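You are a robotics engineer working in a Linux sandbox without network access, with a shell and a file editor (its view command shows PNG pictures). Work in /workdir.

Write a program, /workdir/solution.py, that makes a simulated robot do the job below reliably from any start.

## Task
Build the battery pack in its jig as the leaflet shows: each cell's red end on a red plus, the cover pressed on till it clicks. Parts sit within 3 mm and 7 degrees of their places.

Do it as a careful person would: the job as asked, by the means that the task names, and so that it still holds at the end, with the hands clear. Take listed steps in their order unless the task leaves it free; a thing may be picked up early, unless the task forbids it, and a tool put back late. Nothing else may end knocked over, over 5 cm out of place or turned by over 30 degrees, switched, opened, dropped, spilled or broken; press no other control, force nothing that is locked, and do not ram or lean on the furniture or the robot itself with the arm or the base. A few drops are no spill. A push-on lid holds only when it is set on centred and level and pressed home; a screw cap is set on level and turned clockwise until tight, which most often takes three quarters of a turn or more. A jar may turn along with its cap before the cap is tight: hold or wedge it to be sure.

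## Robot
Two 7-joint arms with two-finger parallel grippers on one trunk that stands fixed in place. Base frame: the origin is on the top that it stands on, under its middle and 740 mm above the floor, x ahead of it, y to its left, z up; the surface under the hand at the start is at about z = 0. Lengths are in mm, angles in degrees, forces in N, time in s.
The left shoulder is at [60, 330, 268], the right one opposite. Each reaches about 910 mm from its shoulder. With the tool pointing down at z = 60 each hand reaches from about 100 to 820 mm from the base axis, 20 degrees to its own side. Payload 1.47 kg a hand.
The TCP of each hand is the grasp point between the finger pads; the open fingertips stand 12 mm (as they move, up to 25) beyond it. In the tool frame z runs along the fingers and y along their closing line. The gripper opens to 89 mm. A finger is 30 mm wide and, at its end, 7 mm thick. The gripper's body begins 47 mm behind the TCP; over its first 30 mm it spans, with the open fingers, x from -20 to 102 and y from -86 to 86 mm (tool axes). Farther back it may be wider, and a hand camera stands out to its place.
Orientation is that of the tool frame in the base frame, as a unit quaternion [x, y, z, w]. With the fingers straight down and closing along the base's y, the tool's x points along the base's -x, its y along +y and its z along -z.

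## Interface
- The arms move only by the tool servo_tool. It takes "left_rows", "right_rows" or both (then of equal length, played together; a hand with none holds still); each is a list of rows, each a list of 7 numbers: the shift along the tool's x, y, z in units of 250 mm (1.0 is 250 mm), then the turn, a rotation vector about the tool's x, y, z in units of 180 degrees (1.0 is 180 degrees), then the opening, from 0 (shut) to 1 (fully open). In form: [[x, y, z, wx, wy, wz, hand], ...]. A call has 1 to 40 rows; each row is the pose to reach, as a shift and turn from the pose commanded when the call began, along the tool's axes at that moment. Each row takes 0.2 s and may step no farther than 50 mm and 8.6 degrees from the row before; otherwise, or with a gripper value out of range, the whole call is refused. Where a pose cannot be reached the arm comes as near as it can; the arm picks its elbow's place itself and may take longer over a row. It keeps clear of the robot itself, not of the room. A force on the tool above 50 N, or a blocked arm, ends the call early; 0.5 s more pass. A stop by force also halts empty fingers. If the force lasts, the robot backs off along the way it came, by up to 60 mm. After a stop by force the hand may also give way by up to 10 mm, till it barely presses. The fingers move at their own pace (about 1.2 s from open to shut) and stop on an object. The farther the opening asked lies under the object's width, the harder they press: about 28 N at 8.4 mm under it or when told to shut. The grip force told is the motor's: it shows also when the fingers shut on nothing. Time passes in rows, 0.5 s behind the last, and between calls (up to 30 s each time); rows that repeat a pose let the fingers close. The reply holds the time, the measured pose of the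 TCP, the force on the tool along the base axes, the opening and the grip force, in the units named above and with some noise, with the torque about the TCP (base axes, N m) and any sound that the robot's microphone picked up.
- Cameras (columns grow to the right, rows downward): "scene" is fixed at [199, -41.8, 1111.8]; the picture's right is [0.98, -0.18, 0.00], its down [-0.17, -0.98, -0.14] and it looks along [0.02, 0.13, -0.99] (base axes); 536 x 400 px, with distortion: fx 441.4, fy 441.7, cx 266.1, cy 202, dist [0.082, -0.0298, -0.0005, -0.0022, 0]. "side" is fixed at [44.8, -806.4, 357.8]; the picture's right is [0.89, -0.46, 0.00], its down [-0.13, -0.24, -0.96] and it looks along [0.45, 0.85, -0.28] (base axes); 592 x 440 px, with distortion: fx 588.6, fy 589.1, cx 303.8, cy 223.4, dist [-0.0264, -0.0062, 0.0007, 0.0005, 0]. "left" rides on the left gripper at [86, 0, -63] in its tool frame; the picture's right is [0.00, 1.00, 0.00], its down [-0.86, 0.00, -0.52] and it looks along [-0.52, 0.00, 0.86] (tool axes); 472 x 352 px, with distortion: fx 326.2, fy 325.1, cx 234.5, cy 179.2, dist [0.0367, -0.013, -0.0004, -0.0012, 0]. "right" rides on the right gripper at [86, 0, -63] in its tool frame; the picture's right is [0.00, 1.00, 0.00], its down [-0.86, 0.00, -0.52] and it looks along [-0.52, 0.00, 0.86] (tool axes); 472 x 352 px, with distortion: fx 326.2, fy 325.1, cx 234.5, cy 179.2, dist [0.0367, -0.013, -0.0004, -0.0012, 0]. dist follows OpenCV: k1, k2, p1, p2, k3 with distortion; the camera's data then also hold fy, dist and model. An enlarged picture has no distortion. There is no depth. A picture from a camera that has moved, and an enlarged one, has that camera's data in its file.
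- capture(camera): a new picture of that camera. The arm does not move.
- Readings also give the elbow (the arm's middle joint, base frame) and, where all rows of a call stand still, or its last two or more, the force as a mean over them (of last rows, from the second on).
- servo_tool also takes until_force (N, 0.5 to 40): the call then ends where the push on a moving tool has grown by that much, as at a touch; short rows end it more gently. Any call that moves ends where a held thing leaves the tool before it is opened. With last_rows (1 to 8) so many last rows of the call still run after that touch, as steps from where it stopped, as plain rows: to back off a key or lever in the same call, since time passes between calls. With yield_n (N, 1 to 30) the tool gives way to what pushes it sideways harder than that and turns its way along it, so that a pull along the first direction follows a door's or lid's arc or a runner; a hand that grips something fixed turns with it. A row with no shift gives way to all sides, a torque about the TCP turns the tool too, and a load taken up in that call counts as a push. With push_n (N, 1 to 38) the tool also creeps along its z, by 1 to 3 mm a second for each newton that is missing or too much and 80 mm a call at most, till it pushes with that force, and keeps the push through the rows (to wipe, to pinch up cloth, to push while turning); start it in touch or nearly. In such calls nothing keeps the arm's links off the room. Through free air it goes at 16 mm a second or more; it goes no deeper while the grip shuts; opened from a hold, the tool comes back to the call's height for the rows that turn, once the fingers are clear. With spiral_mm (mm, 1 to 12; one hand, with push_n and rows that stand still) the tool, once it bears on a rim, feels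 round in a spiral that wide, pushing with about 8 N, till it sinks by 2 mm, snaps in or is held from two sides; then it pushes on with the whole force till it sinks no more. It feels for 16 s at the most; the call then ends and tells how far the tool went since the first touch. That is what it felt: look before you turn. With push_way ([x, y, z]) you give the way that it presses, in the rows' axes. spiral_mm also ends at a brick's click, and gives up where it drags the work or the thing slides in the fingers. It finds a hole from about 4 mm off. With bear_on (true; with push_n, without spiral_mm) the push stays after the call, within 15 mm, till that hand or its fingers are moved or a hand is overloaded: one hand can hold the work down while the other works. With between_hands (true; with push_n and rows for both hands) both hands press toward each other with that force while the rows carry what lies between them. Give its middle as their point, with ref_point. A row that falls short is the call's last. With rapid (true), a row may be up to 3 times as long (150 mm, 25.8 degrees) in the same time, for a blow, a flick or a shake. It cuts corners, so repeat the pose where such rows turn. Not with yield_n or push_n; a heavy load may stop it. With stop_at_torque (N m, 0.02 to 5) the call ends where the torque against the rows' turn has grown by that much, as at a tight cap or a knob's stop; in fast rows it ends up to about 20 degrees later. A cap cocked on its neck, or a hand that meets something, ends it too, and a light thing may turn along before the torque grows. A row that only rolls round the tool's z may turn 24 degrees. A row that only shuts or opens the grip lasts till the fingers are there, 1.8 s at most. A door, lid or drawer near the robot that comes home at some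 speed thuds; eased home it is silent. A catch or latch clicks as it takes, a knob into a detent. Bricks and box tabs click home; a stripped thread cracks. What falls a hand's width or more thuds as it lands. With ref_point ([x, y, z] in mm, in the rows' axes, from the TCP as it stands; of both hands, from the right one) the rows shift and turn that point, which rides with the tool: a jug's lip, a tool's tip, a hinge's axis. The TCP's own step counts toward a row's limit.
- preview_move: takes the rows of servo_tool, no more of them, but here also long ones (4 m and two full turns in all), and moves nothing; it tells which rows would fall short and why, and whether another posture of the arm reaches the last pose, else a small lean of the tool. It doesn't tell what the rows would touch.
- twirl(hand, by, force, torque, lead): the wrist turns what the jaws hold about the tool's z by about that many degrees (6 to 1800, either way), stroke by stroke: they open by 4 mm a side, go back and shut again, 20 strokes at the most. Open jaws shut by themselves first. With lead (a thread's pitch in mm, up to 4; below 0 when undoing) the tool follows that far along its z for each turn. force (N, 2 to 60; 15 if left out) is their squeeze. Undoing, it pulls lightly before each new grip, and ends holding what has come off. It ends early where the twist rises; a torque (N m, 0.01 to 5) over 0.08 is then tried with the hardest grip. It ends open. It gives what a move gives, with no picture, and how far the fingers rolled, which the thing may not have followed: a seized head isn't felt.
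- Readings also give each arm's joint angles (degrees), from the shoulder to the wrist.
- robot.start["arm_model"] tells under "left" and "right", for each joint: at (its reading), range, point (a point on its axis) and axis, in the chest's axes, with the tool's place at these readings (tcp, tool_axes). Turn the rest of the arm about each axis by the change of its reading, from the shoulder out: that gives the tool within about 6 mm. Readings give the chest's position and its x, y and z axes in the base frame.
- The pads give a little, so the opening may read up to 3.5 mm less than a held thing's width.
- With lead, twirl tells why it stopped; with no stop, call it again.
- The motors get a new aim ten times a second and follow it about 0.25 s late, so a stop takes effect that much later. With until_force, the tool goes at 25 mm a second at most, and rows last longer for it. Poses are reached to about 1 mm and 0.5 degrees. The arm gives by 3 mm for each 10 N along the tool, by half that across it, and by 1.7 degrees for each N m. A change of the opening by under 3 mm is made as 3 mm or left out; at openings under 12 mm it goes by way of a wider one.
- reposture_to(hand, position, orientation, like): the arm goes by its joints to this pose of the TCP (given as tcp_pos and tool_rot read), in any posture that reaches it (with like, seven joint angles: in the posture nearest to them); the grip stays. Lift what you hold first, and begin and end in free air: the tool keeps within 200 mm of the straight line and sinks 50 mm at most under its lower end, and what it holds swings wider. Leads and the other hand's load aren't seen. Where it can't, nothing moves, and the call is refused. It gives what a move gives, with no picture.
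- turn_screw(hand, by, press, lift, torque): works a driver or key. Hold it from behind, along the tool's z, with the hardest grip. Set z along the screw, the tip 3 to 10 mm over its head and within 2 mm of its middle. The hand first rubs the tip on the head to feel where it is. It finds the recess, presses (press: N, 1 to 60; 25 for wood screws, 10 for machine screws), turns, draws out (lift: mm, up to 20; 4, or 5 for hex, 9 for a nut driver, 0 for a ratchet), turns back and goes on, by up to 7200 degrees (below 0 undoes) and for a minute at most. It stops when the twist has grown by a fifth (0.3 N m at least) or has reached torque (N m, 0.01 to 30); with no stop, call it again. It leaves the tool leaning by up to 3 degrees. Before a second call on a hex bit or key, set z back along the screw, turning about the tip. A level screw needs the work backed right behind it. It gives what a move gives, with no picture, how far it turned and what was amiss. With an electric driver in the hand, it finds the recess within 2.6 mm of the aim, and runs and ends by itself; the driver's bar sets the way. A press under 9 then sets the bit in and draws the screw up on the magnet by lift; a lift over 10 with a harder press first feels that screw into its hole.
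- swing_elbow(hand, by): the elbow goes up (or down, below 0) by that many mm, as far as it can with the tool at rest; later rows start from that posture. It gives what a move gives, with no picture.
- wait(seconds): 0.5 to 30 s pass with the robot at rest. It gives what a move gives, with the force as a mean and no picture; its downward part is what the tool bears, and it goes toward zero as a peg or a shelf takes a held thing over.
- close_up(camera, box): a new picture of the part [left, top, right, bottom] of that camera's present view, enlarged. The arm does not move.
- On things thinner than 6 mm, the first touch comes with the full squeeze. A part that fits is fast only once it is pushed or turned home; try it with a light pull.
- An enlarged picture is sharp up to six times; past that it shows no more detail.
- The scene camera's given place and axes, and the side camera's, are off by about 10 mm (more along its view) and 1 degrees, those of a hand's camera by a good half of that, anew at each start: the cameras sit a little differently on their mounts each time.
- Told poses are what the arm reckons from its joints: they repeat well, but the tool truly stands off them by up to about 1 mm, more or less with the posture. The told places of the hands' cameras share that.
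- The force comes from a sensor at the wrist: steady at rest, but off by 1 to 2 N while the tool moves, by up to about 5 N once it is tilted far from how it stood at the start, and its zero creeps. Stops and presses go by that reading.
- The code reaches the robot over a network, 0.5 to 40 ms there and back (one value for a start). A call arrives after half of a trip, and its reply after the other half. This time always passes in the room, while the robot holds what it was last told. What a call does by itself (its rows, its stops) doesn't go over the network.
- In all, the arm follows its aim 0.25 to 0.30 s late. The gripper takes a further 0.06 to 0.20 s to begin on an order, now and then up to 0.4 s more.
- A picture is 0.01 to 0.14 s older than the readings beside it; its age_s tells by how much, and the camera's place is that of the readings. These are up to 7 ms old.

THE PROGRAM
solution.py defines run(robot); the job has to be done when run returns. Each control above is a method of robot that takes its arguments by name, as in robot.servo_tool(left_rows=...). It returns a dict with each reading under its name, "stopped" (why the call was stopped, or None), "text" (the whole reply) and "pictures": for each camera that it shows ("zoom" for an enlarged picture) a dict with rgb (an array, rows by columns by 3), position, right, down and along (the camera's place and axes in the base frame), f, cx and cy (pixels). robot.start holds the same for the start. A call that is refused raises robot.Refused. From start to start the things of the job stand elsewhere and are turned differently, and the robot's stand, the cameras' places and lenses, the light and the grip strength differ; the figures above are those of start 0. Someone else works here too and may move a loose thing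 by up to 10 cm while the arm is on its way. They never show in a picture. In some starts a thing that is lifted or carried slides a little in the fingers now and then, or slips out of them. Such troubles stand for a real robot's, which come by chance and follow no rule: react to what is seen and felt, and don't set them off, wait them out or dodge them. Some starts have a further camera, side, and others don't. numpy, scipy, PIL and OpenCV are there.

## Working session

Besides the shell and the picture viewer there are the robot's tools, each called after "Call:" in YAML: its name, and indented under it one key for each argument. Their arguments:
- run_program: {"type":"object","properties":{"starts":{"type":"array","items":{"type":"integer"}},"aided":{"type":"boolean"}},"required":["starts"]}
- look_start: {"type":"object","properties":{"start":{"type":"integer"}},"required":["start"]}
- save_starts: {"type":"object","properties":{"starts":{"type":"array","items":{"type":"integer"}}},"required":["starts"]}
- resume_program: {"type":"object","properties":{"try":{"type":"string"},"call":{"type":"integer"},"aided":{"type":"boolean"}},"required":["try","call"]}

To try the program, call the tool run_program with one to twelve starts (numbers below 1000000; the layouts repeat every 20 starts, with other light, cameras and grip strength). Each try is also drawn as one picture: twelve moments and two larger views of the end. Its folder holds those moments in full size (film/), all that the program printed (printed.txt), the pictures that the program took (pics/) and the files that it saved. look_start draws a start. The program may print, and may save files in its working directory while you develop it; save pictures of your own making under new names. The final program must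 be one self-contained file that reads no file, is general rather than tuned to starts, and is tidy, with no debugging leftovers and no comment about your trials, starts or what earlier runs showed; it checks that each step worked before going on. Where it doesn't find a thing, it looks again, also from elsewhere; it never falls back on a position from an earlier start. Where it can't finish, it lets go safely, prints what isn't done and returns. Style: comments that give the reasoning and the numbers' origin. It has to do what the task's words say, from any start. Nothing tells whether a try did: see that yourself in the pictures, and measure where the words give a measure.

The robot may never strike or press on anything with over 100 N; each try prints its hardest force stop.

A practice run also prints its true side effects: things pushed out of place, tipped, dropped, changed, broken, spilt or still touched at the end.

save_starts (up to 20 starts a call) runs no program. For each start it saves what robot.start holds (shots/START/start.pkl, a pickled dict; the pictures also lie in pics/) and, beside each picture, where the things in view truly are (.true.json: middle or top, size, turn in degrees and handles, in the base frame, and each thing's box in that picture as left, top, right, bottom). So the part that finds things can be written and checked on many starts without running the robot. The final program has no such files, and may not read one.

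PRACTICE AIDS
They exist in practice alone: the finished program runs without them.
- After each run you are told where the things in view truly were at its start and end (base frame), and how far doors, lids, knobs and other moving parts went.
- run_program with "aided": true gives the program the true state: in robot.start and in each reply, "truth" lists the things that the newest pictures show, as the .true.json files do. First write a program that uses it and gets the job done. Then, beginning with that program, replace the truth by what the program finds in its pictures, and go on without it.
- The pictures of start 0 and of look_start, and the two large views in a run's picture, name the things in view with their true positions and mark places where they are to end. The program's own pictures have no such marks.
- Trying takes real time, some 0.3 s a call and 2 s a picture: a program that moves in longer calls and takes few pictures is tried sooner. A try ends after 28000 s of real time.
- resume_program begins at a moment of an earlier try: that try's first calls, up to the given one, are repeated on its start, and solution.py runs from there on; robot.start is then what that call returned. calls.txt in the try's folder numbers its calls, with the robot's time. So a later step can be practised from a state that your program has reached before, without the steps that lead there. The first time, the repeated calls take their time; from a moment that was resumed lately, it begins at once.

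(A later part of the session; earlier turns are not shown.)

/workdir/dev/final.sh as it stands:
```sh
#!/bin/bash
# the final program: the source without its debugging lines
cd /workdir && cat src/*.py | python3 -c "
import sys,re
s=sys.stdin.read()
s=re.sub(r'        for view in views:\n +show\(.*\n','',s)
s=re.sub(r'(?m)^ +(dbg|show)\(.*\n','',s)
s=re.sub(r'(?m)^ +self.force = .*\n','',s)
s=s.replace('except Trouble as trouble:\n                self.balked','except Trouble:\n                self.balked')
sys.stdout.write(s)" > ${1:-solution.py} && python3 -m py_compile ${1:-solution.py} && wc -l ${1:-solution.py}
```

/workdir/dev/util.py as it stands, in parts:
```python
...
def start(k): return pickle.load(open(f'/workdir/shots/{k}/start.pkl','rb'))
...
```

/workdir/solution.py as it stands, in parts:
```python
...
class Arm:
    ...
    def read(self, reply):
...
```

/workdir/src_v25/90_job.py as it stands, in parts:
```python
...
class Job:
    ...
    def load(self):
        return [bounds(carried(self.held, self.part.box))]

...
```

View /workdir/pics/m.png

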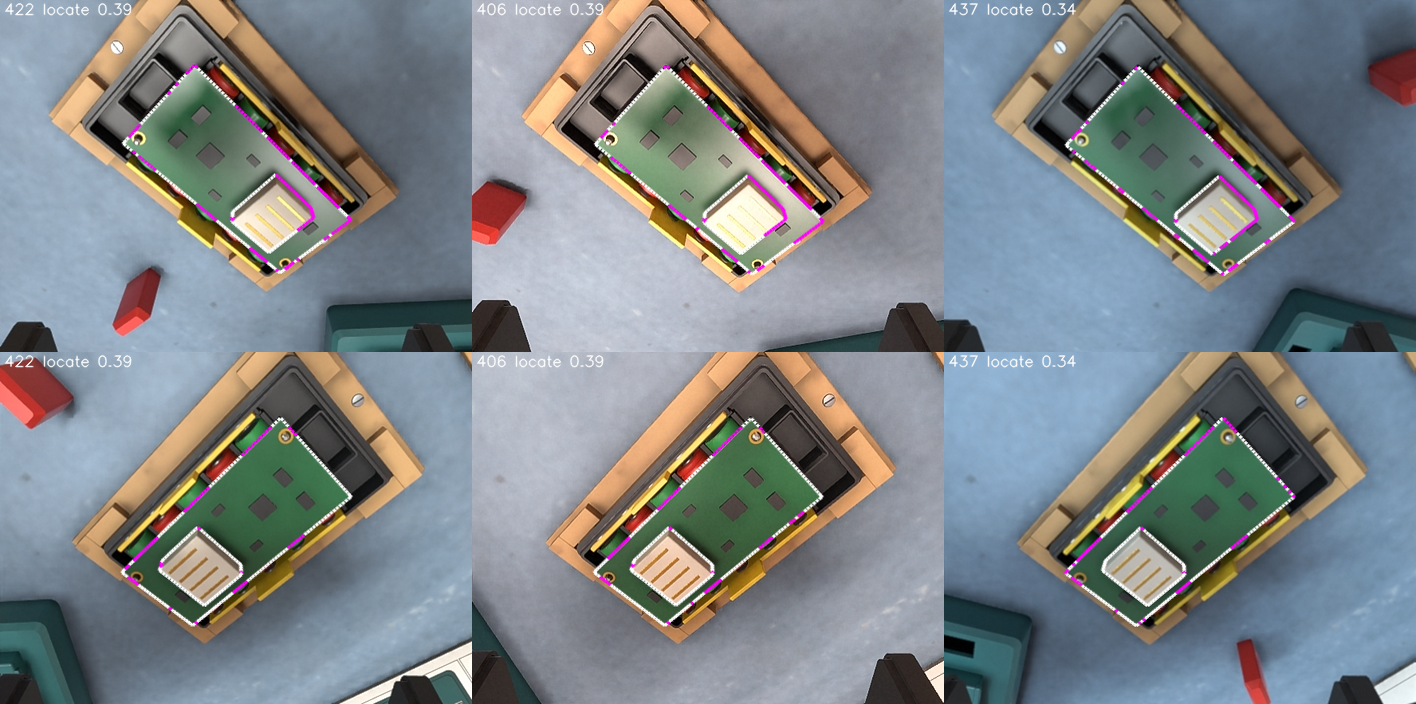

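```bash
cd /workdir && dev/final.sh && awk 'length>120{print FILENAME": "FNR": "length}' solution.py; grep -n -i -E "dbg|show\(|brief|pickle|open\(|truth|harness|TODO|trial|start [0-9]" solution.py | head; python3 -m pyflakes solution.py 2>&1 | head; python3 - <<'EOF'
import ast,re
s=open('/workdir/solution.py').read(); t=ast.parse(s)
names=[n.name for n in ast.walk(t) if isinstance(n,(ast.FunctionDef,ast.ClassDef))]+[x.id for n in t.body if isinstance(n,ast.Assign) for tg in n.targets for x in ast.walk(tg) if isinstance(x,ast.Name)]
print('unused',[n for n in names if len(re.findall(r'\b'+n+r'\b',s))<2 and n not in('run','__init__')])
print('triple blank',[s[:m.start()].count('\n') for m in re.finditer(r'\n\n\n\n',s)])
EOF
cp solution.py solution_v32.py; rm -rf src_v32; cp -r src src_v32; sed -n '/^# -* parts/,/^# -* room/p' solution.py | head -420
```

```text
1736 solution.py
python3.13: No module named pyflakes
unused []
triple blank [322]
# -------------------------------------------------------------------------------- parts

def slab(half_x, half_y, heights, radius=0.0, x=0.0):
    """Corners of a level block with rounded upright edges."""
    arc = [(half_x - radius + radius * math.cos(a), half_y - radius + radius * math.sin(a))
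           for a in np.linspace(0, math.pi / 2, 4 if radius else 1)]
    return np.array([(x + u * sx, v * sy, z) for u, v in arc for sx in (1, -1) for sy in (1, -1) for z in heights])


def barrel(rings):
    """Corners of a round body along y, from (y, radius) pairs."""
    return np.array([(radius * math.cos(a), y, radius * math.sin(a))
                     for y, radius in rings for a in np.linspace(0, 2 * math.pi, 32, endpoint=False)])


def lattice(low, high, spacing):
    """Points that fill a box."""
    axes = [np.linspace(a, b, 1 + math.ceil((b - a) / spacing)) for a, b in zip(low, high)]
    return np.stack(np.meshgrid(*axes), axis=-1).reshape(-1, 3)


def filling(solid, spacing):
    """Points that fill a convex solid."""
    points, faces = lattice(*bounds(solid), spacing), ConvexHull(solid).equations
    return np.vstack([solid, points[(points @ faces[:, :3].T + faces[:, 3]).max(axis=1) < .3]])


class Part:
    """A kind of part.  Its solids are convex and make up its outline; the patch, of another
    colour, tells its ends apart; rests are the poses it may lie in, apart from its heading,
    the usual one first."""

    def __init__(self, name, colour, solids, rests, patch=None, patch_colour=None):
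        self.name, self.colour, self.solids, self.rests = name, colour, solids, rests
        self.patches, self.patch_colour = [] if patch is None else [patch], patch_colour
        self.outlined = solids + self.patches * (patch_colour == 'white')      # only white is told sharply
        self.low, self.high = bounds(np.vstack(solids + self.patches))
        self.middle, self.long_axis = (self.low + self.high) / 2, np.argmax(self.high - self.low)
        self.box = corners(self.low, self.high)
        spacing = 3 if min(self.high - self.low) < 30 else 5      # both finer than a fingertip
        self.bulk = np.vstack([filling(solid, spacing) for solid in solids + self.patches])


CELL = Part('cell', 'green red', [barrel([(-32.5, 8.6), (-31.7, 9.3), (31.7, 9.3), (32.5, 8.6)])],
            rests=[pose((0, 0, 15.3)), pose((0, 0, 9.3))],      # in the rack, on the bench
            patch=barrel([(18.8, 9.3), (32.5, 9.3)]), patch_colour='red')
STRIP = Part('contact strip', 'yellow', [slab(53, 1.2, (0, 19)), slab(13, 1.2, (18, 32))],
             rests=[pose((0, 0, 4)), pose((0, 16, 1.6), rot('x', 90))])      # in the stand, flat
BOARD = Part('circuit board', 'green', [slab(61.7, 28, (0, 2))], rests=[pose()],
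             patch=slab(15, 17, (2, 13), x=23.5), patch_colour='white')
BUTTON = Part('release button', 'red', [np.vstack([slab(6, 13, (0, 42)), slab(3, 10, (46,))])],
              rests=[pose(), pose((-23, 0, 6), rot('y', 90)), pose((0, 23, 13), rot('x', 90))])
COVER = Part('cover', 'teal', [np.vstack([slab(76, 43.5, (0, 27), 5), slab(73, 40.5, (30,), 4)]),
                               slab(48, 23.2, (30, 42), x=8)],
             rests=[pose()], patch=slab(8, 15.2, (29.8, 30), x=-60.4), patch_colour='dark red')


def covers(points, point, margin=0):
    """Whether a point lies over or under the solid that these points span."""
    hull = cv2.convexHull(np.float32(points[:, :2]))
    return cv2.pointPolygonTest(hull, (float(point[0]), float(point[1])), True) > -margin


def sunk(part, place, view):
    """The height below which a part is hidden by what it stands in."""
    rim, level = view.eye.jig
    if rim is not None and covers(rim, carried(place, part.middle)):
        return level
    return 14.0 if part is STRIP and slant(place) < 30 else -np.inf      # the rails of the stand


def outline(part, place, view):
    """Points, 2 mm apart, on the visible border of the part's colour, and for each the
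    direction in the picture that leads out of it."""
    shapes = part.outlined
    flats = [np.float32(view.project(carried(place, shape))) for shape in shapes]
    hulls = [cv2.convexHull(flat, returnPoints=False)[:, 0] for flat in flats]
    points, normals = [], []
    for k, (shape, flat, hull) in enumerate(zip(shapes, flats, hulls)):
        inward = k == len(part.solids)
        for a, b in zip(hull, np.roll(hull, -1)):
            count = max(1, round(np.linalg.norm(shape[b] - shape[a]) / 2))
            edge = shape[a] + np.outer((np.arange(count) + .5) / count, shape[b] - shape[a])
            normal = unit(np.array([flat[b, 1] - flat[a, 1], flat[a, 0] - flat[b, 0]]) + 1e-9)
            for point, pixel in zip(edge, view.project(carried(place, edge)) + normal):
                if inward == any(cv2.pointPolygonTest(flats[other][hulls[other]], tuple(pixel), False) > 0
                                 for other in range(len(shapes)) if other != k):
                    points.append(point)
                    normals.append(-normal if inward else normal)
    points, normals = np.array(points), np.array(normals)
    placed = carried(place, points)
    shown = view.shows(placed) & (placed[:, 2] > sunk(part, place, view))
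    behind = np.float32(packed_kin(part, view, 0).any(axis=2))      # no border shows against its own colour
    shown &= view.sample(behind, view.project(placed) + 2 * normals)[0] < .5
    return points[shown], normals[shown]


def edges(part, place, view, reach):
    """Searches across the outline, reach mm either way, for where the part's colour ends.
    Gives the points, their normals, the pixels found and whether an edge was there."""
    points, normals = outline(part, place, view)
    if not len(points):
        return points, normals, normals, np.zeros(0, bool)
    pixels = view.project(carried(place, points))
    scale = view.scale(carried(place, [part.middle]))[0]
    span, width = max(4, round(2 * reach * scale)), max(4, round(1.4 * scale))      # in half pixels
    steps = np.arange(-span - width + .5, span + width) / 2
    profiles = view.sample(view.colour(part.colour), pixels[:, None] + steps[:, None] * normals[:, None])
    sums = np.pad(profiles.cumsum(axis=1), ((0, 0), (1, 0)))
    falls = (2 * sums[:, width:-width] - sums[:, :-2 * width] - sums[:, 2 * width:]) / width
    shifts = np.arange(-span, span + 1)
    best = (falls * (1 - .3 * (shifts / span) ** 2)).argmax(axis=1)
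    pixels = pixels + shifts[best][:, None] / 2 * normals
    # Blur carries a hue outward onto dark ground, so the edge is put where the plain
    # colour is midway between its two sides, 3 pixels off.
    steps = np.arange(-7.5, 8) / 2
    for _ in range(2):
        across = view.sample(np.float32(view.rgb), pixels[:, None] + steps[:, None] * normals[:, None])
        inner, outer = across[:, :3].mean(axis=1, keepdims=True), across[:, -3:].mean(axis=1, keepdims=True)
        share = ((across - outer) * (inner - outer)).sum(axis=2) / (((inner - outer) ** 2).sum(axis=2) + 1)
        pixels = pixels + np.clip((np.clip(share, 0, 1) - .5).sum(axis=1) / 2, -1, 1)[:, None] * normals
    return points, normals, pixels, falls.max(axis=1) > .3


def fit(part, views, guess, spread, frame=None, reaches=(6, 4, 2, 1.2, 1.2)):
    """Moves a part's outline onto its edges in the pictures.  spread says how far the guess
    may be off along and about the axes of frame (the base if none).  Gives the pose and
    the share of the outline that then lies on an edge."""
    frame = pose(carried(guess, part.middle)) if frame is None else frame
    local = inverse(frame) @ guess
    six, spread = np.zeros(6), np.array(spread, float)

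    def misses(values, found):
        place = frame @ nudge(values) @ local
        return np.concatenate([((view.project(carried(place, points)) - pixels) * normals).sum(axis=1)
                               / view.scale(carried(place, points))
                               for view, (points, normals, pixels, _) in zip(views, found)])

    for reach in reaches:
        found = [edges(part, frame @ nudge(six) @ local, view, reach) for view in views]
        there = np.concatenate([entry[3] for entry in found])
        if there.sum() < 6:
            return guess, 0.0
        for _ in range(3):
            miss = misses(six, found)
            slopes = np.array([misses(six + step, found) - miss for step in np.eye(6) * .05]).T / .05
            # An edge is good to about 0.3 mm; neighbouring points err together.
            weights = there / (1 + (miss / (reach / 3)) ** 2) ** 2 / .3 ** 2 / max(1, there.sum() / 40)
            normal = slopes.T @ (slopes * weights[:, None]) + np.diag(spread ** -2)
            six -= np.linalg.solve(normal, slopes.T @ (weights * miss) + six / spread ** 2)
    place = frame @ nudge(six) @ local
    near = max(.4 * reaches[-1], 1 / views[0].scale(carried(place, [part.middle]))[0])
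    return place, (there & (abs(misses(six, found)) < near)).mean()


def grown(mask, pixels):
    return cv2.dilate(np.uint8(mask), np.ones((1 + 2 * round(pixels),) * 2)) > 0


def stencils(part, place, view):
    """Where a picture would show the part's plain colour, its patch, and 4 mm around it."""
    least = (-np.inf, -np.inf, sunk(part, place, view))
    body, patch = (view.drawn([np.maximum(carried(place, shape), least) for shape in shapes])
                   for shapes in (part.solids, part.patches))
    whole = body | patch
    return np.dstack([body & ~patch, patch, grown(whole, 4 * view.scale(carried(place, [part.middle]))[0]) & ~whole])


def packed_kin(part, view, margin):
    """Where the packed parts of this kind show their plain colour and their patch, and margin mm around."""
    if (part, margin) not in view.layers:
        known = np.zeros((*view.size[::-1], 2), bool)
        for place in (place for kind, place in view.eye.packed if kind is part):
            known |= grown(stencils(part, place, view)[..., :2], margin * view.scale(place[None, :3, 3])[0])
        view.layers[part, margin] = known
    return view.layers[part, margin]


def evidence(part, view):
    """How well each pixel suits each of the three stencils.  A hidden one suits half, and so
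    does a colour that a packed part of the same kind would show there anyway."""
    if part not in view.layers:
        own, known = view.colour(part.colour), packed_kin(part, view, 1.5)
        marked = view.colour(part.patch_colour) if part.patches else 0 * own
        if part is CELL:      # its colour includes its red
            layers = np.dstack([own - marked, marked, 1 - own])
        else:                 # a patch that glare or blur has paled still makes a hole, which counts half
            layers = np.dstack([own, np.maximum(marked, (1 - own) / 2), 1 - own])
        layers[..., 2] += (layers[..., :2] * known).sum(axis=2)
        layers[..., :2] *= 1 - .45 * known
        layers[view.hidden] = .5
        view.layers[part] = layers
    return view.layers[part]


def likeness(part, place, view):
    """How much a picture looks like the part at this place, up to 1.  A missing patch or more
    of its colour all round makes it something else; what is out of sight counts half."""
    plain, patch, clear = (cv2.mean(evidence(part, view), mask)[k] if mask.any() else .5
                           for k, mask in enumerate(cv2.split(stencils(part, place, view).view(np.uint8))))
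    seen = view.shows(carried(place, part.box)).mean()
    return plain * (.3 + .7 * patch if part.patches else 1) * (.3 + .7 * clear) * (.6 + .4 * seen)


def match(part, rest, view, layers, blob, slack):
    """The pose, lying like rest, whose stencils suit a blob best: tried every 10 degrees, with
    its middle up to slack pixels outside the blob."""
    x, y, width, height = np.add(cv2.boundingRect(np.uint8(blob)), (-slack, -slack, 2 * slack, 2 * slack))
    middle, pixel = carried(rest, part.middle), np.array([x + width // 2, y + height // 2])
    ground, best = view.at_height(pixel, middle[2])[0], (-1, None)
    for yaw in range(0, 360, 10):
        turned = pose(turn=rot('z', yaw)) @ pose(-middle) @ rest
        masks = stencils(part, pose(ground) @ turned, view)
        left, top, across, down = cv2.boundingRect(np.uint8(masks.any(axis=2)))
        if not across:
            continue
        kernel = masks[top:top + down, left:left + across]
        kernel = np.float32(kernel * (1, .5, .7) / (kernel.sum(axis=(0, 1)) + 1))
        corner = np.array([x + left, y + top]) - pixel
        window = cv2.warpAffine(layers, np.c_[np.eye(2), -corner], (width + across - 1, height + down - 1),
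                                flags=cv2.INTER_NEAREST, borderValue=(.5, .5, .5))
        _, score, _, (u, v) = cv2.minMaxLoc(cv2.matchTemplate(window, kernel, cv2.TM_CCORR))
        if score > best[0]:
            best = score, pose(view.at_height((x + u, y + v), middle[2])[0]) @ turned
    return best[1]


def sightings(part, view):
    """Poses in which a picture shows this kind of part, each with a score up to 1.  Parts that
    touch make one blob, so each find is rubbed out and the rest is searched again."""
    layers, sides, found = evidence(part, view).copy(), np.sort(part.high - part.low), []
    mask = cv2.morphologyEx(np.uint8(layers[..., 2] < .5), cv2.MORPH_CLOSE, np.ones((5, 5)))      # labels, discs
    blobs, rim = list(view.blobs(mask, 10)), view.eye.jig[0]
    while blobs:
        blob, middle, area = blobs.pop()
        if not max(120, .25 * sides[0] * sides[1]) < area < 10 * sides[1] * sides[2]:
            continue
        rests, slack = part.rests[:1] if part is CELL else part.rests, 0
        if rim is not None and covers(rim, middle, 10):      # in the shell or on the pack, and only part of it may show
            rests = [raised(rest, height) for rest in rests for height in (7, 26)]
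            slack = round(20 * view.scale([middle])[0])
        tries = []
        for rest in rests:
            place, support = fit(part, [view], match(part, rest, view, layers, blob, slack),
                                 (10, 10, .05, .05, .05, 8), reaches=(6, 4, 3, 2))
            tries.append((likeness(part, place, view) * (.7 + .3 * support), place))
        score, place = max(tries, key=lambda entry: entry[0])
        explained = stencils(part, place, view)[..., :2].any(axis=2)
        if score > .3 and (explained & blob).sum() > .4 * min(explained.sum(), blob.sum()):
            found += tries
            layers[explained] = 0, 0, 1
            blobs += view.blobs(cv2.morphologyEx(np.uint8(blob & ~explained), cv2.MORPH_OPEN, np.ones((5, 5))), 10)
    return found


def levelled(part, place):
    """A cell looks the same however it has rolled: its pose with the x axis level."""
    if part is not CELL:
        return place
    across = unit(np.cross(place[:3, 1], (0, 0, 1)))
    return pose(place[:3, 3], np.c_[across, place[:3, 1], np.cross(across, place[:3, 1])])


def twins(part, place):
    """The poses in which a part looks the same."""
    return [place, place @ pose(turn=rot('z', 180))] if part in (STRIP, BUTTON) else [place]


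def alike(part, first, second, distance, angle):
    """Whether two poses of a part agree within a distance and an angle."""
    middle = pose(part.middle)
    return any(np.less(apart(levelled(part, twin) @ middle, second @ middle), (distance, angle)).all()
               for twin in twins(part, first))


def climb(part, views, place):
    """Shifts and tilts a pose in shrinking steps for as long as the pictures look more like it."""
    middle, best = pose(part.middle), sum(likeness(part, place, view) for view in views)
    steps = np.diag([6, 6, 6, 20, 0 if part is CELL else 20, 20])
    for size in (1, 1, .5, .5, .25):
        for step in np.vstack([steps, -steps]) * size:
            moved = place @ middle @ nudge(step) @ inverse(middle)
            score = sum(likeness(part, moved, view) for view in views)
            if score > best + .002:
                best, place = score, moved
    return levelled(part, place)


def settle(part, views, guess, thorough=False):
    """A part's score and whole pose from pictures of two sides.  It may lie on something, so it
    is first tried at other heights along the line of sight, and if thorough, tilted too."""
    def rated(place, support):
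        bottom, rim = min(carried(place, np.vstack(part.solids)), key=lambda point: point[2]), views[0].eye.jig[0]
        floor = FLOOR if rim is not None and covers(rim, bottom) else 0
        possible = ramp(bottom[2] - floor, -14, 0)      # nothing lies under the bench or the floor
        return np.mean([likeness(part, place, view) for view in views]) * (.5 + .5 * support) * possible, place

    middle = pose(part.middle)
    rays = [view.camera[:3, 3] - carried(guess, part.middle) for view in views[:1 + thorough]]
    heights = (0, -6, 6, -12, 12, -18, 18, 24, 30, 36) if len(views) > 1 else (0,)
    rolls = range(0, 360, 20) if thorough and part is STRIP else (0,)      # a strip may lean at any angle
    tries = (pose(ray / ray[2] * height) @ guess @ middle @ pose(turn=rot('x', roll)) @ inverse(middle)
             for ray in rays for height in heights for roll in rolls)
    place = max(tries, key=lambda place: np.prod([likeness(part, place, view) + .1 for view in views])
                - .002 * abs((place @ middle - guess @ middle)[2, 3]))
    if thorough:
        place = climb(part, views, place)
    spread = (6, 6, 6, 10, .01 if part is CELL else 10, 8)
    place, support = fit(part, views, place, spread, place @ middle, reaches=(8, 6, 4, 3, 2.5, 2.5))
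    score, place = rated(levelled(part, place), support)
    centre = carried(place, part.middle)
    for rest in (twin for rest in part.rests for twin in twins(part, rest)):
        # A pose within the fit's scatter of a rest is that rest, unless it then looks worse.
        turn, usual = place[:3, :3] @ rest[:3, :3].T, carried(rest, part.middle)
        if turn[2, 2] > math.cos(math.radians(5)) and abs(centre[2] - usual[2]) < 2.9:
            flat = pose((*centre[:2], usual[2]), rot('z', heading(turn))) @ pose(-usual) @ rest
            resting = rated(*fit(part, views, flat, (3, 3, .05, .05, .05, 5), reaches=(3, 2.5, 2.5)))
            if resting[0] > score - .06:
                return resting
    return score, place


# ---------------------------------------------------------------------------------- jig

# The shell's frame lies on the bench under its middle: x points away from the button's
# pocket, y toward the side with three plus marks.
BAYS = 9.1 + 22.3 * np.arange(-2, 3)
FLOOR = 10.1
MARKS = np.array([(x, y, FLOOR) for x in BAYS for y in (24.2, -24.2)])
PLUSES = MARKS[[0, 3, 4, 7, 8]]
RIM = slab(76, 40, (24.5,))
SHELL_BULK = np.vstack(
    [lattice((-91, -57, 6), (91, 57, 6), 5), lattice((-74, -38, 19.5), (74, 38, 19.5), 4)]        # plate, dividers
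    + [lattice((50, 20, 14), (89, 56, 14), 4) * (x, y, 1) for x in (-1, 1) for y in (-1, 1)]      # the jig's corners
    + [lattice((-75, y, z), (75, y, z), 3) * (1, side, 1)                                         # rim and walls
       for y, z in ((38.4, 24.5), (40.5, 24.5), (43.5, 18)) for side in (-1, 1)]
    + [lattice((x, -39, 24.5), (x, 39, 24.5), 3) for x in (-74, 74)]
    + [lattice((x - 4, y - 4, 30.5), (x + 4, y + 4, 30.5), 4) for x in (-48.8, 67) for y in (-20, 20)]      # posts
    + [[(x, -20.1, 36.8) for x in (-48.8, 67)], lattice((-69, -15, 26.8), (-53, 15, 26.8), 4)])   # pins, pocket

# The rack around one cell and the stand around one strip, from the bench under that part.
HOLDERS = {CELL: np.vstack([lattice((-21, -40, 6), (21, 40, 6), 4), lattice((-11, -28, 9), (11, 28, 9), 4)]),
           STRIP: np.vstack([lattice((-62, -12, 4), (62, 12, 4), 4), lattice((-45, -7.7, 14), (45, 7.7, 14), 4)])}


def find_shell(view):
    """The shell's pose from the zigzag of its five red squares (16 mm wide), or None.
    The leaflet's picture of it has another size and no wood around it."""
    red = cv2.morphologyEx(np.uint8(view.colour('red') > .4), cv2.MORPH_CLOSE, np.ones((5, 5)))
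    spots = np.array([middle for _, middle, area in view.blobs(red, FLOOR) if 90 < area < 400])
    for first, last in itertools.permutations(spots, 2):
        if abs(np.linalg.norm(last - first) - (BAYS[4] - BAYS[0])) < 9:
            turn = rot('z', bearing(last - first))
            shell = pose((first + last) / 2 - turn @ PLUSES[2], turn)
            misses = np.linalg.norm(carried(shell, PLUSES)[:, None] - spots, axis=2).min(axis=1)
            plate = view.project(carried(shell, [(x, y, 7) for x in (-60, -20, 20, 60) for y in (-51, 51)]))
            if misses.max() < 6 and view.sample(view.colour('wood'), plate).mean() > .3:
                return shell
    return None


def find_marks(view):
    """The white plus and minus marks in a picture: their places in the shell and their pixels."""
    shell = find_shell(view)
    if shell is None:
        return []
    rgb = cv2.GaussianBlur(view.rgb.astype(np.float32), (0, 0), 0.7)
    pale = rgb[..., 1:].min(axis=2)      # low on red, on grey and on black
    inside = view.drawn([carried(shell, slab(57, 35, (FLOOR,), x=BAYS[2]))])
    brightest = np.percentile(pale[inside], 99)
    bars = carried(shell, np.vstack([MARKS + (x, y, 0) for x in (-8, 8) for y in (-8, 8)]))
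    whole = view.shows(bars).reshape(4, -1).all(axis=0)
    found = []
    for blob, middle, area in view.blobs(pale > .72 * brightest, FLOOR):
        distances = np.linalg.norm(carried(shell, MARKS) - middle, axis=1)
        k = distances.argmin()
        if whole[k] and distances[k] < 10 and 15 < area < 60:      # a minus has 27 mm2, a plus 48
            found.append((MARKS[k], np.argwhere(blob).mean(axis=0)[::-1]))
    return found


def calibrate(eye, views, shell):
    """Finds the shell and the camera's true mount together, from the marks in several views.
    Gives the shell's pose and the distance in mm within which four fifths of the marks then lie."""
    found = [(view, *map(np.array, zip(*marks))) for view in views if (marks := find_marks(view))]
    if len(found) < 3:
        raise Trouble('too few marks of the shell were seen')

    def misses(values):
        eye.mount = eye.told_mount @ nudge(values[:6])
        place = shell @ pose((*values[6:8], 0), rot('z', values[8]))
        # As angles, in mm at 150 mm, since the arm's own errors grow with the distance.
        gaps = [(view.project(carried(place, marks)) - pixels) / view.lens[0, 0] * 150 for view, marks, pixels in found]
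        # The mount is stated to be off by about 6 mm and 0.6 degrees; a mark is good to 0.2 mm.
        return np.r_[np.concatenate(gaps).ravel(), values[:6] / (6, 6, 6, .6, .6, .6) * .2]

    values = least_squares(misses, np.zeros(9), loss='soft_l1', f_scale=.4).x
    scatter = np.percentile(abs(misses(values)[:-6]), 80)      # a glint may pass for a mark
    shell = shell @ pose((*values[6:8], 0), rot('z', values[8]))
    return shell, scatter


# --------------------------------------------------------------------------------- room
```

```bash
cd /workdir && python3 - <<'EOF'
s=open('src/20_arm.py').read().rstrip('\n')+'\n'; open('src/20_arm.py','w').write(s)
EOF
dev/final.sh && python3 -c "
import re;s=open('/workdir/solution.py').read();print(len(re.findall(r'\n\n\n\n',s)))"; cp solution.py solution_v32.py; cp src/*.py src_v32/; md5sum solution.py
```

```text
1735 solution.py
0
909098aa91323cfa45414a53ace7d996  solution.py
```

Call:
run_program:
  starts: [600,613,614,615,616,617,618,619,621,632,623,626]

```text
start 600: the program ran to its end; ended at 869 s after 594 calls; force stops 0; side effects: none; picture: runs/032_start600/film.png
truly, at the start (base frame, mm): battery cell middle [242.0, 366.0, 15.0], turned -81.0 degrees; battery cell middle [248.0, 334.0, 15.0], turned -81.0 degrees; battery cell middle [253.0, 301.0, 15.0], turned -81.0 degrees; battery cell middle [258.0, 268.0, 15.0], turned -81.0 degrees; battery cell middle [263.0, 236.0, 15.0], turned -81.0 degrees; contact strip middle [342.0, 280.0, 20.0], turned -81.0 degrees; contact strip middle [382.0, 286.0, 20.0], turned -81.0 degrees; circuit board middle [372.0, -216.0, 7.0], turned -4.0 degrees; release button middle [158.0, -62.0, 23.0], turned 113.0 degrees; battery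 cover middle [142.0, -195.0, 21.0], turned -148.0 degrees; battery leaflet middle [530.0, 93.0, 133.0], turned -88.0 degrees
truly, at the end (base frame, mm): battery cell middle [264.0, 43.0, 19.0], turned 99.0 degrees; battery cell middle [257.0, 88.0, 19.0], turned 99.0 degrees; battery cell middle [267.0, 22.0, 19.0], turned -81.0 degrees; battery cell middle [261.0, 65.0, 19.0], turned -81.0 degrees; battery cell middle [253.0, 109.0, 19.0], turned -81.0 degrees; contact strip middle [296.0, 71.0, 26.0], turned -81.0 degrees; contact strip middle [224.0, 60.0, 26.0], turned -81.0 degrees; circuit board middle [261.0, 65.0, 37.0], turned -81.0 degrees; release button middle [250.0, 134.0, 33.0], turned 99.0 degrees; battery cover middle [259.0, 74.0, 39.0], turned -81.0 degrees; battery lower shell middle [259.0, 74.0, 22.0], turned -81.0 degrees; battery leaflet middle [530.0, 93.0, 133.0], turned -88.0 degrees
The pack is built and its cover has clicked.

start 613: the program ran to its end; ended at 761 s after 536 calls; force stops 0; side effects: none; picture: runs/032_start613/film.png
truly, at the start (base frame, mm): battery cell middle [295.0, 216.0, 15.0], turned -82.0 degrees; battery cell middle [298.0, 184.0, 15.0], turned -81.0 degrees; battery cell middle [303.0, 151.0, 15.0], turned -81.0 degrees; battery cell middle [308.0, 118.0, 15.0], turned -81.0 degrees; battery cell middle [313.0, 86.0, 15.0], turned -81.0 degrees; contact strip middle [392.0, 130.0, 20.0], turned -81.0 degrees; contact strip middle [432.0, 136.0, 20.0], turned -81.0 degrees; circuit board middle [483.0, -438.0, 7.0], turned 5.0 degrees; release button middle [399.0, 27.0, 23.0], turned 53.0 degrees; battery cover middle [274.0, -316.0, 21.0], turned -128.0 degrees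; battery leaflet middle [581.0, -35.0, 133.0], turned -93.0 degrees; battery lower shell middle [308.0, -76.0, 22.0], turned -81.0 degrees
truly, at the end (base frame, mm): battery cell middle [313.0, -106.0, 19.0], turned 100.0 degrees; battery cell middle [307.0, -62.0, 19.0], turned 99.0 degrees; battery cell middle [317.0, -129.0, 19.0], turned -81.0 degrees; battery cell middle [310.0, -84.0, 19.0], turned -81.0 degrees; battery cell middle [302.0, -40.0, 19.0], turned -81.0 degrees; contact strip middle [346.0, -78.0, 26.0], turned -81.0 degrees; contact strip middle [273.0, -91.0, 26.0], turned -81.0 degrees; circuit board middle [310.0, -85.0, 37.0], turned -81.0 degrees; release button middle [299.0, -15.0, 33.0], turned 99.0 degrees; battery cover middle [308.0, -76.0, 39.0], turned -81.0 degrees; battery lower shell middle [308.0, -76.0, 22.0], turned -81.0 degrees; battery leaflet middle [581.0, -35.0, 133.0], turned -93.0 degrees
The pack is built and its cover has clicked.

start 614: the program ran to its end; ended at 764 s after 517 calls; force stops 0; side effects: none; picture: runs/032_start614/film.png
truly, at the start (base frame, mm): battery cell middle [292.0, 266.0, 15.0], turned -81.0 degrees; battery cell middle [298.0, 234.0, 15.0], turned -81.0 degrees; battery cell middle [303.0, 201.0, 15.0], turned -81.0 degrees; battery cell middle [308.0, 168.0, 15.0], turned -81.0 degrees; battery cell middle [313.0, 136.0, 15.0], turned -81.0 degrees; contact strip middle [392.0, 180.0, 20.0], turned -81.0 degrees; contact strip middle [432.0, 186.0, 20.0], turned -81.0 degrees; circuit board middle [423.0, 27.0, 7.0], turned 87.0 degrees; release button middle [466.0, -261.0, 23.0], turned 166.0 degrees; battery cover middle [356.0, -227.0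, 21.0], turned -81.0 degrees; battery leaflet middle [623.0, -8.0, 133.0], turned -81.0 degrees; battery lower shell middle [308.0, -26.0, 22.0], turned -81.0 degrees
truly, at the end (base frame, mm): battery cell middle [313.0, -56.0, 19.0], turned 99.0 degrees; battery cell middle [306.0, -13.0, 19.0], turned 99.0 degrees; battery cell middle [317.0, -79.0, 19.0], turned -81.0 degrees; battery cell middle [310.0, -35.0, 19.0], turned -81.0 degrees; battery cell middle [303.0, 10.0, 19.0], turned -81.0 degrees; contact strip middle [345.0, -29.0, 26.0], turned -81.0 degrees; contact strip middle [274.0, -40.0, 26.0], turned -81.0 degrees; circuit board middle [310.0, -35.0, 37.0], turned -81.0 degrees; release button middle [299.0, 34.0, 33.0], turned -81.0 degrees; battery cover middle [308.0, -26.0, 39.0], turned -81.0 degrees; battery lower shell middle [308.0, -26.0, 22.0], turned -81.0 degrees; battery leaflet middle [623.0, -8.0, 133.0], turned -81.0 degrees
The pack is built and its cover has clicked.

start 615: the program ran to its end; ended at 811 s after 571 calls; force stops 0; side effects: none; picture: runs/032_start615/film.png
truly, at the start (base frame, mm): battery cell middle [292.0, 216.0, 15.0], turned -81.0 degrees; battery cell middle [298.0, 184.0, 15.0], turned -81.0 degrees; battery cell middle [303.0, 151.0, 15.0], turned -81.0 degrees; battery cell middle [308.0, 118.0, 15.0], turned -81.0 degrees; battery cell middle [313.0, 86.0, 15.0], turned -81.0 degrees; contact strip middle [392.0, 130.0, 20.0], turned -81.0 degrees; contact strip middle [432.0, 136.0, 20.0], turned -81.0 degrees; circuit board middle [621.0, -338.0, 7.0], turned 87.0 degrees; release button middle [395.0, -353.0, 23.0], turned 146.0 degrees; battery cover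 middle [241.0, -354.0, 21.0], turned 157.0 degrees; battery lower shell middle [308.0, -76.0, 22.0], turned -81.0 degrees; battery leaflet middle [606.0, 45.0, 133.0], turned -83.0 degrees
truly, at the end (base frame, mm): battery cell middle [313.0, -107.0, 19.0], turned 99.0 degrees; battery cell middle [306.0, -63.0, 19.0], turned 99.0 degrees; battery cell middle [317.0, -129.0, 19.0], turned -81.0 degrees; battery cell middle [310.0, -85.0, 19.0], turned -81.0 degrees; battery cell middle [303.0, -41.0, 19.0], turned -81.0 degrees; contact strip middle [273.0, -90.0, 26.0], turned -81.0 degrees; contact strip middle [345.0, -79.0, 26.0], turned -81.0 degrees; circuit board middle [310.0, -85.0, 37.0], turned -81.0 degrees; release button middle [299.0, -16.0, 33.0], turned -81.0 degrees; battery cover middle [308.0, -76.0, 39.0], turned -81.0 degrees; battery lower shell middle [308.0, -76.0, 22.0], turned -81.0 degrees; battery leaflet middle [606.0, 45.0, 133.0], turned -83.0 degrees
The pack is built and its cover has clicked.

start 616: the program ran to its end; ended at 957 s after 670 calls; force stops 0; side effects: none; picture: runs/032_start616/film.png
truly, at the start (base frame, mm): battery cell middle [192.0, 316.0, 15.0], turned -81.0 degrees; battery cell middle [198.0, 284.0, 15.0], turned -81.0 degrees; battery cell middle [203.0, 251.0, 15.0], turned -81.0 degrees; battery cell middle [208.0, 218.0, 15.0], turned -81.0 degrees; battery cell middle [213.0, 186.0, 15.0], turned -81.0 degrees; contact strip middle [292.0, 230.0, 20.0], turned -81.0 degrees; contact strip middle [332.0, 236.0, 20.0], turned -81.0 degrees; circuit board middle [344.0, -204.0, 7.0], turned 84.0 degrees; release button middle [378.0, -332.0, 23.0], turned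 -117.0 degrees; battery cover middle [150.0, -189.0, 21.0], turned -42.0 degrees; battery leaflet middle [523.0, 46.0, 133.0], turned -84.0 degrees; battery lower shell middle [208.0, 24.0, 22.0], turned -81.0 degrees
truly, at the end (base frame, mm): battery cell middle [213.0, -7.0, 19.0], turned 99.0 degrees; battery cell middle [206.0, 37.0, 19.0], turned -81.0 degrees; battery cell middle [217.0, -29.0, 19.0], turned -81.0 degrees; battery cell middle [209.0, 15.0, 19.0], turned -81.0 degrees; battery cell middle [202.0, 59.0, 19.0], turned -81.0 degrees; contact strip middle [245.0, 21.0, 26.0], turned -81.0 degrees; contact strip middle [173.0, 9.0, 26.0], turned -81.0 degrees; circuit board middle [210.0, 16.0, 37.0], turned -81.0 degrees; release button middle [199.0, 84.0, 33.0], turned -81.0 degrees; battery cover middle [208.0, 24.0, 39.0], turned -81.0 degrees; battery lower shell middle [208.0, 24.0, 22.0], turned -81.0 degrees; battery leaflet middle [523.0, 46.0, 133.0], turned -84.0 degrees
the cell in bay 2: it slipped out of the fingers
The pack is built and its cover has clicked.

start 617: the program ran to its end; ended at 787 s after 534 calls; force stops 0; side effects: none; picture: runs/032_start617/film.png
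truly, at the start (base frame, mm): battery cell middle [292.0, 216.0, 15.0], turned -81.0 degrees; battery cell middle [298.0, 184.0, 15.0], turned -81.0 degrees; battery cell middle [303.0, 151.0, 15.0], turned -81.0 degrees; battery cell middle [308.0, 118.0, 15.0], turned -81.0 degrees; battery cell middle [313.0, 86.0, 15.0], turned -81.0 degrees; contact strip middle [392.0, 130.0, 20.0], turned -81.0 degrees; contact strip middle [432.0, 136.0, 20.0], turned -81.0 degrees; circuit board middle [505.0, -399.0, 7.0], turned -130.0 degrees; release button middle [435.0, -105.0, 23.0], turned -104.0 degrees; battery cover middle [324.0, -301.0, 21.0], turned -55.0 degrees; battery leaflet middle [617.0, -24.0, 133.0], turned -79.0 degrees; battery lower shell middle [308.0, -76.0, 22.0], turned -81.0 degrees
truly, at the end (base frame, mm): battery cell middle [313.0, -106.0, 19.0], turned 99.0 degrees; battery cell middle [306.0, -63.0, 19.0], turned 99.0 degrees; battery cell middle [317.0, -128.0, 19.0], turned -80.0 degrees; battery cell middle [310.0, -85.0, 19.0], turned -81.0 degrees; battery cell middle [303.0, -41.0, 19.0], turned -81.0 degrees; contact strip middle [345.0, -79.0, 26.0], turned -81.0 degrees; contact strip middle [274.0, -91.0, 26.0], turned -81.0 degrees; circuit board middle [311.0, -85.0, 37.0], turned -81.0 degrees; release button middle [299.0, -16.0, 33.0], turned -81.0 degrees; battery cover middle [308.0, -76.0, 39.0], turned -81.0 degrees; battery lower shell middle [308.0, -76.0, 22.0], turned -81.0 degrees; battery leaflet middle [617.0, -24.0, 133.0], turned -79.0 degrees
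The pack is built and its cover has clicked.

start 618: the program ran to its end; ended at 776 s after 519 calls; force stops 0; side effects: none; picture: runs/032_start618/film.png
truly, at the start (base frame, mm): battery cell middle [292.0, 216.0, 15.0], turned -81.0 degrees; battery cell middle [298.0, 184.0, 15.0], turned -81.0 degrees; battery cell middle [303.0, 151.0, 15.0], turned -81.0 degrees; battery cell middle [308.0, 118.0, 15.0], turned -81.0 degrees; battery cell middle [313.0, 86.0, 15.0], turned -81.0 degrees; contact strip middle [392.0, 130.0, 20.0], turned -81.0 degrees; contact strip middle [432.0, 136.0, 20.0], turned -81.0 degrees; circuit board middle [452.0, -97.0, 7.0], turned -88.0 degrees; release button middle [335.0, -213.0, 23.0], turned 144.0 degrees; battery cover middle [267.0, -373.0, 21.0], turned 57.0 degrees; battery leaflet middle [609.0, -94.0, 133.0], turned -89.0 degrees; battery lower shell middle [308.0, -76.0, 22.0], turned -81.0 degrees
truly, at the end (base frame, mm): battery cell middle [313.0, -107.0, 19.0], turned 99.0 degrees; battery cell middle [306.0, -63.0, 19.0], turned 99.0 degrees; battery cell middle [317.0, -129.0, 19.0], turned -81.0 degrees; battery cell middle [310.0, -85.0, 19.0], turned -81.0 degrees; battery cell middle [303.0, -40.0, 19.0], turned -81.0 degrees; contact strip middle [345.0, -78.0, 26.0], turned -81.0 degrees; contact strip middle [273.0, -90.0, 26.0], turned -81.0 degrees; circuit board middle [310.0, -85.0, 37.0], turned -81.0 degrees; release button middle [299.0, -16.0, 33.0], turned 99.0 degrees; battery cover middle [308.0, -76.0, 39.0], turned -81.0 degrees; battery lower shell middle [308.0, -76.0, 22.0], turned -81.0 degrees; battery leaflet middle [609.0, -94.0, 133.0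], turned -89.0 degrees
The pack is built and its cover has clicked.

start 619: the program ran to its end; ended at 755 s after 527 calls; force stops 0; side effects: none; picture: runs/032_start619/film.png
truly, at the start (base frame, mm): battery cell middle [242.0, 366.0, 15.0], turned -81.0 degrees; battery cell middle [248.0, 334.0, 15.0], turned -81.0 degrees; battery cell middle [253.0, 301.0, 15.0], turned -81.0 degrees; battery cell middle [258.0, 268.0, 15.0], turned -81.0 degrees; battery cell middle [263.0, 236.0, 15.0], turned -81.0 degrees; contact strip middle [342.0, 280.0, 20.0], turned -81.0 degrees; contact strip middle [382.0, 286.0, 20.0], turned -81.0 degrees; circuit board middle [373.0, -290.0, 7.0], turned 55.0 degrees; release button middle [370.0, -38.0, 23.0], turned -156.0 degrees; battery cover middle [139.0, -157.0, 21.0], turned 17.0 degrees; battery leaflet middle [576.0, 95.0, 133.0], turned -78.0 degrees; battery lower shell middle [258.0, 74.0, 22.0], turned -81.0 degrees
truly, at the end (base frame, mm): battery cell middle [262.0, 44.0, 19.0], turned 99.0 degrees; battery cell middle [256.0, 88.0, 19.0], turned 99.0 degrees; battery cell middle [266.0, 21.0, 19.0], turned -81.0 degrees; battery cell middle [259.0, 65.0, 19.0], turned -81.0 degrees; battery cell middle [253.0, 109.0, 19.0], turned -81.0 degrees; contact strip middle [296.0, 71.0, 26.0], turned -81.0 degrees; contact strip middle [223.0, 60.0, 26.0], turned -81.0 degrees; circuit board middle [260.0, 65.0, 37.0], turned -81.0 degrees; release button middle [248.0, 134.0, 33.0], turned -82.0 degrees; battery cover middle [258.0, 74.0, 39.0], turned -81.0 degrees; battery lower shell middle [258.0, 74.0, 22.0], turned -81.0 degrees; battery leaflet middle [576.0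, 95.0, 133.0], turned -78.0 degrees
The pack is built and its cover has clicked.

start 621: the program ran to its end; ended at 897 s after 644 calls; force stops 0; side effects: none; picture: runs/032_start621/film.png
truly, at the start (base frame, mm): battery cell middle [242.0, 216.0, 15.0], turned -81.0 degrees; battery cell middle [248.0, 184.0, 15.0], turned -81.0 degrees; battery cell middle [253.0, 151.0, 15.0], turned -81.0 degrees; battery cell middle [258.0, 118.0, 15.0], turned -81.0 degrees; battery cell middle [264.0, 86.0, 15.0], turned -81.0 degrees; contact strip middle [342.0, 130.0, 20.0], turned -81.0 degrees; contact strip middle [382.0, 136.0, 20.0], turned -81.0 degrees; circuit board middle [498.0, -396.0, 7.0], turned -78.0 degrees; release button middle [375.0, -18.0, 23.0], turned -162.0 degrees; battery cover middle [206.0, -315.0, 21.0], turned 105.0 degrees; battery leaflet middle [542.0, -24.0, 133.0], turned -91.0 degrees; battery lower shell middle [258.0, -76.0, 22.0], turned -81.0 degrees
truly, at the end (base frame, mm): battery cell middle [263.0, -106.0, 19.0], turned 99.0 degrees; battery cell middle [257.0, -62.0, 19.0], turned 99.0 degrees; battery cell middle [266.0, -128.0, 19.0], turned -81.0 degrees; battery cell middle [260.0, -84.0, 19.0], turned -81.0 degrees; battery cell middle [253.0, -40.0, 19.0], turned -81.0 degrees; contact strip middle [296.0, -78.0, 26.0], turned -81.0 degrees; contact strip middle [225.0, -90.0, 26.0], turned -81.0 degrees; circuit board middle [261.0, -84.0, 37.0], turned -81.0 degrees; release button middle [250.0, -16.0, 33.0], turned -81.0 degrees; battery cover middle [259.0, -76.0, 39.0], turned -81.0 degrees; battery lower shell middle [259.0, -76.0, 22.0], turned -81.0 degrees;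 battery leaflet middle [542.0, -24.0, 133.0], turned -91.0 degrees
The pack is built and its cover has clicked.

start 632: the program ran to its end; ended at 945 s after 624 calls; force stops 0; side effects: none; picture: runs/032_start632/film.png
truly, at the start (base frame, mm): battery cell middle [292.0, 216.0, 15.0], turned -81.0 degrees; battery cell middle [298.0, 184.0, 15.0], turned -81.0 degrees; battery cell middle [303.0, 151.0, 15.0], turned -81.0 degrees; battery cell middle [308.0, 118.0, 15.0], turned -81.0 degrees; battery cell middle [313.0, 86.0, 15.0], turned -81.0 degrees; contact strip middle [392.0, 130.0, 20.0], turned -81.0 degrees; contact strip middle [432.0, 136.0, 20.0], turned -81.0 degrees; circuit board middle [587.0, -290.0, 7.0], turned -177.0 degrees; release button middle [194.0, -119.0, 23.0], turned -85.0 degrees; battery cover middle [333.0, -298.0, 21.0], turned 148.0 degrees; battery lower shell middle [308.0, -76.0, 22.0], turned -81.0 degrees; battery leaflet middle [590.0, 56.0, 133.0], turned -89.0 degrees
truly, at the end (base frame, mm): battery cell middle [313.0, -106.0, 19.0], turned 99.0 degrees; battery cell middle [307.0, -62.0, 19.0], turned 99.0 degrees; battery cell middle [317.0, -128.0, 19.0], turned -81.0 degrees; battery cell middle [310.0, -85.0, 19.0], turned -82.0 degrees; battery cell middle [303.0, -41.0, 19.0], turned -82.0 degrees; contact strip middle [345.0, -79.0, 26.0], turned -81.0 degrees; contact strip middle [274.0, -90.0, 26.0], turned -81.0 degrees; circuit board middle [310.0, -85.0, 37.0], turned -81.0 degrees; release button middle [299.0, -16.0, 33.0], turned -81.0 degrees; battery cover middle [308.0, -76.0, 39.0], turned -81.0 degrees; battery lower shell middle [308.0, -76.0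, 22.0], turned -81.0 degrees; battery leaflet middle [590.0, 56.0, 133.0], turned -89.0 degrees
the cell in bay 4: it slipped out of the fingers
the near contact strip: it slipped out of the fingers
The pack is built and its cover has clicked.

start 623: the program ran to its end; ended at 847 s after 568 calls; force stops 0; side effects: none; picture: runs/032_start623/film.png
truly, at the start (base frame, mm): battery cell middle [292.0, 216.0, 15.0], turned -81.0 degrees; battery cell middle [298.0, 184.0, 15.0], turned -81.0 degrees; battery cell middle [303.0, 151.0, 15.0], turned -81.0 degrees; battery cell middle [308.0, 118.0, 15.0], turned -81.0 degrees; battery cell middle [313.0, 86.0, 15.0], turned -81.0 degrees; contact strip middle [392.0, 130.0, 20.0], turned -81.0 degrees; contact strip middle [432.0, 136.0, 20.0], turned -81.0 degrees; circuit board middle [433.0, -169.0, 7.0], turned -97.0 degrees; release button middle [175.0, -184.0, 23.0], turned 78.0 degrees; battery cover middle [233.0, -395.0, 21.0], turned 76.0 degrees; battery leaflet middle [608.0, 34.0, 133.0], turned -84.0 degrees; battery lower shell middle [308.0, -76.0, 22.0], turned -81.0 degrees
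truly, at the end (base frame, mm): battery cell middle [313.0, -106.0, 19.0], turned 99.0 degrees; battery cell middle [306.0, -63.0, 19.0], turned 99.0 degrees; battery cell middle [317.0, -128.0, 19.0], turned -81.0 degrees; battery cell middle [310.0, -84.0, 19.0], turned -81.0 degrees; battery cell middle [303.0, -40.0, 19.0], turned -81.0 degrees; contact strip middle [345.0, -79.0, 26.0], turned -81.0 degrees; contact strip middle [274.0, -90.0, 26.0], turned -81.0 degrees; circuit board middle [310.0, -85.0, 37.0], turned -81.0 degrees; release button middle [299.0, -15.0, 33.0], turned 99.0 degrees; battery cover middle [309.0, -75.0, 39.0], turned -81.0 degrees; battery lower shell middle [309.0, -75.0, 22.0], turned -81.0 degrees; battery leaflet middle [608.0, 34.0, 133.0], turned -84.0 degrees
the near contact strip: it slipped out of the fingers
The pack is built and its cover has clicked.

start 626: the program ran to its end; ended at 772 s after 534 calls; force stops 0; side effects: none; picture: runs/032_start626/film.png
truly, at the start (base frame, mm): battery cell middle [292.0, 216.0, 15.0], turned -81.0 degrees; battery cell middle [298.0, 184.0, 15.0], turned -81.0 degrees; battery cell middle [303.0, 151.0, 15.0], turned -81.0 degrees; battery cell middle [308.0, 118.0, 15.0], turned -81.0 degrees; battery cell middle [313.0, 86.0, 15.0], turned -81.0 degrees; contact strip middle [392.0, 130.0, 20.0], turned -81.0 degrees; contact strip middle [432.0, 136.0, 20.0], turned -81.0 degrees; circuit board middle [486.0, -454.0, 7.0], turned 5.0 degrees; release button middle [206.0, -27.0, 23.0], turned -23.0 degrees; battery cover middle [324.0, -285.0, 21.0], turned 114.0 degrees; battery lower shell middle [308.0, -76.0, 22.0], turned -81.0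 degrees; battery leaflet middle [618.0, -7.0, 133.0], turned -85.0 degrees
truly, at the end (base frame, mm): battery cell middle [314.0, -106.0, 19.0], turned 99.0 degrees; battery cell middle [307.0, -63.0, 19.0], turned 99.0 degrees; battery cell middle [317.0, -129.0, 19.0], turned -81.0 degrees; battery cell middle [309.0, -84.0, 19.0], turned -81.0 degrees; battery cell middle [303.0, -41.0, 19.0], turned -81.0 degrees; contact strip middle [346.0, -78.0, 26.0], turned -81.0 degrees; contact strip middle [274.0, -90.0, 26.0], turned -81.0 degrees; circuit board middle [310.0, -85.0, 37.0], turned -81.0 degrees; release button middle [299.0, -16.0, 33.0], turned -81.0 degrees; battery cover middle [309.0, -76.0, 39.0], turned -81.0 degrees; battery lower shell middle [309.0, -76.0, 22.0], turned -81.0 degrees; battery leaflet middle [618.0, -7.0, 133.0], turned -85.0 degrees
The pack is built and its cover has clicked.
```

```bash
cd /workdir && python3 - <<'EOF'
import glob,json,numpy as np
from PIL import Image
def near(run,shell):
    out=[]
    for f in sorted(glob.glob(f'runs/{run}/pics/*zoom.json')):
        d=json.load(open(f)); p=np.array(d['position']); a=np.array(d['along']); g=p+a*(20-p[2])/a[2]
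        if np.linalg.norm(g[:2]-shell)<70: out.append(f.replace('.json','.png'))
    return out
fs=near('032_start616',(208,24)); print(len(fs),[f.split('/')[-1][:-9] for f in fs])
def red_green(f):
    a=np.asarray(Image.open(f).convert('RGB')).astype(int); return int(((a[...,1]>a[...,0]+25)&(a[...,1]>a[...,2]+15)).mean()*100), int(((a[...,0]>a[...,2]+70)&(a[...,1]>a[...,2]+60)).mean()*100)
print([(f.split('/')[-1][:-9],red_green(f)) for f in fs])
EOF
cat runs/032_start616/printed.txt
```

```text
42 ['024', '028', '031', '035', '038', '042', '045', '056', '059', '068', '071', '075', '108', '121', '124', '156', '168', '171', '202', '214', '217', '312', '323', '327', '386', '398', '401', '430', '442', '445', '474', '489', '497', '540', '551', '554', '597', '609', '612', '703', '716', '719']
[('024', (0, 0)), ('028', (0, 0)), ('031', (0, 0)), ('035', (0, 0)), ('038', (0, 0)), ('042', (0, 0)), ('045', (0, 0)), ('056', (0, 0)), ('059', (0, 0)), ('068', (0, 0)), ('071', (0, 0)), ('075', (0, 0)), ('108', (15, 0)), ('121', (4, 0)), ('124', (4, 0)), ('156', (18, 0)), ('168', (8, 0)), ('171', (7, 0)), ('202', (17, 0)), ('214', (11, 0)), ('217', (10, 0)), ('312', (28, 0)), ('323', (18, 0)), ('327', (15, 0)), ('386', (37, 0)), ('398', (19, 0)), ('401', (23, 0)), ('430', (21, 1)), ('442', (16, 2)), ('445', (11, 1)), ('474', (20, 3)), ('489', (16, 2)), ('497', (11, 3)), ('540', (22, 3)), ('551', (8, 1)), ('554', (8, 2)), ('597', (15, 1)), ('609', (12, 2)), ('612', (15, 2)), ('703', (1, 0)), ('716', (0, 0)), ('719', (0, 0))]
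the cell in bay 2: it slipped out of the fingers
The pack is built and its cover has clicked.
```

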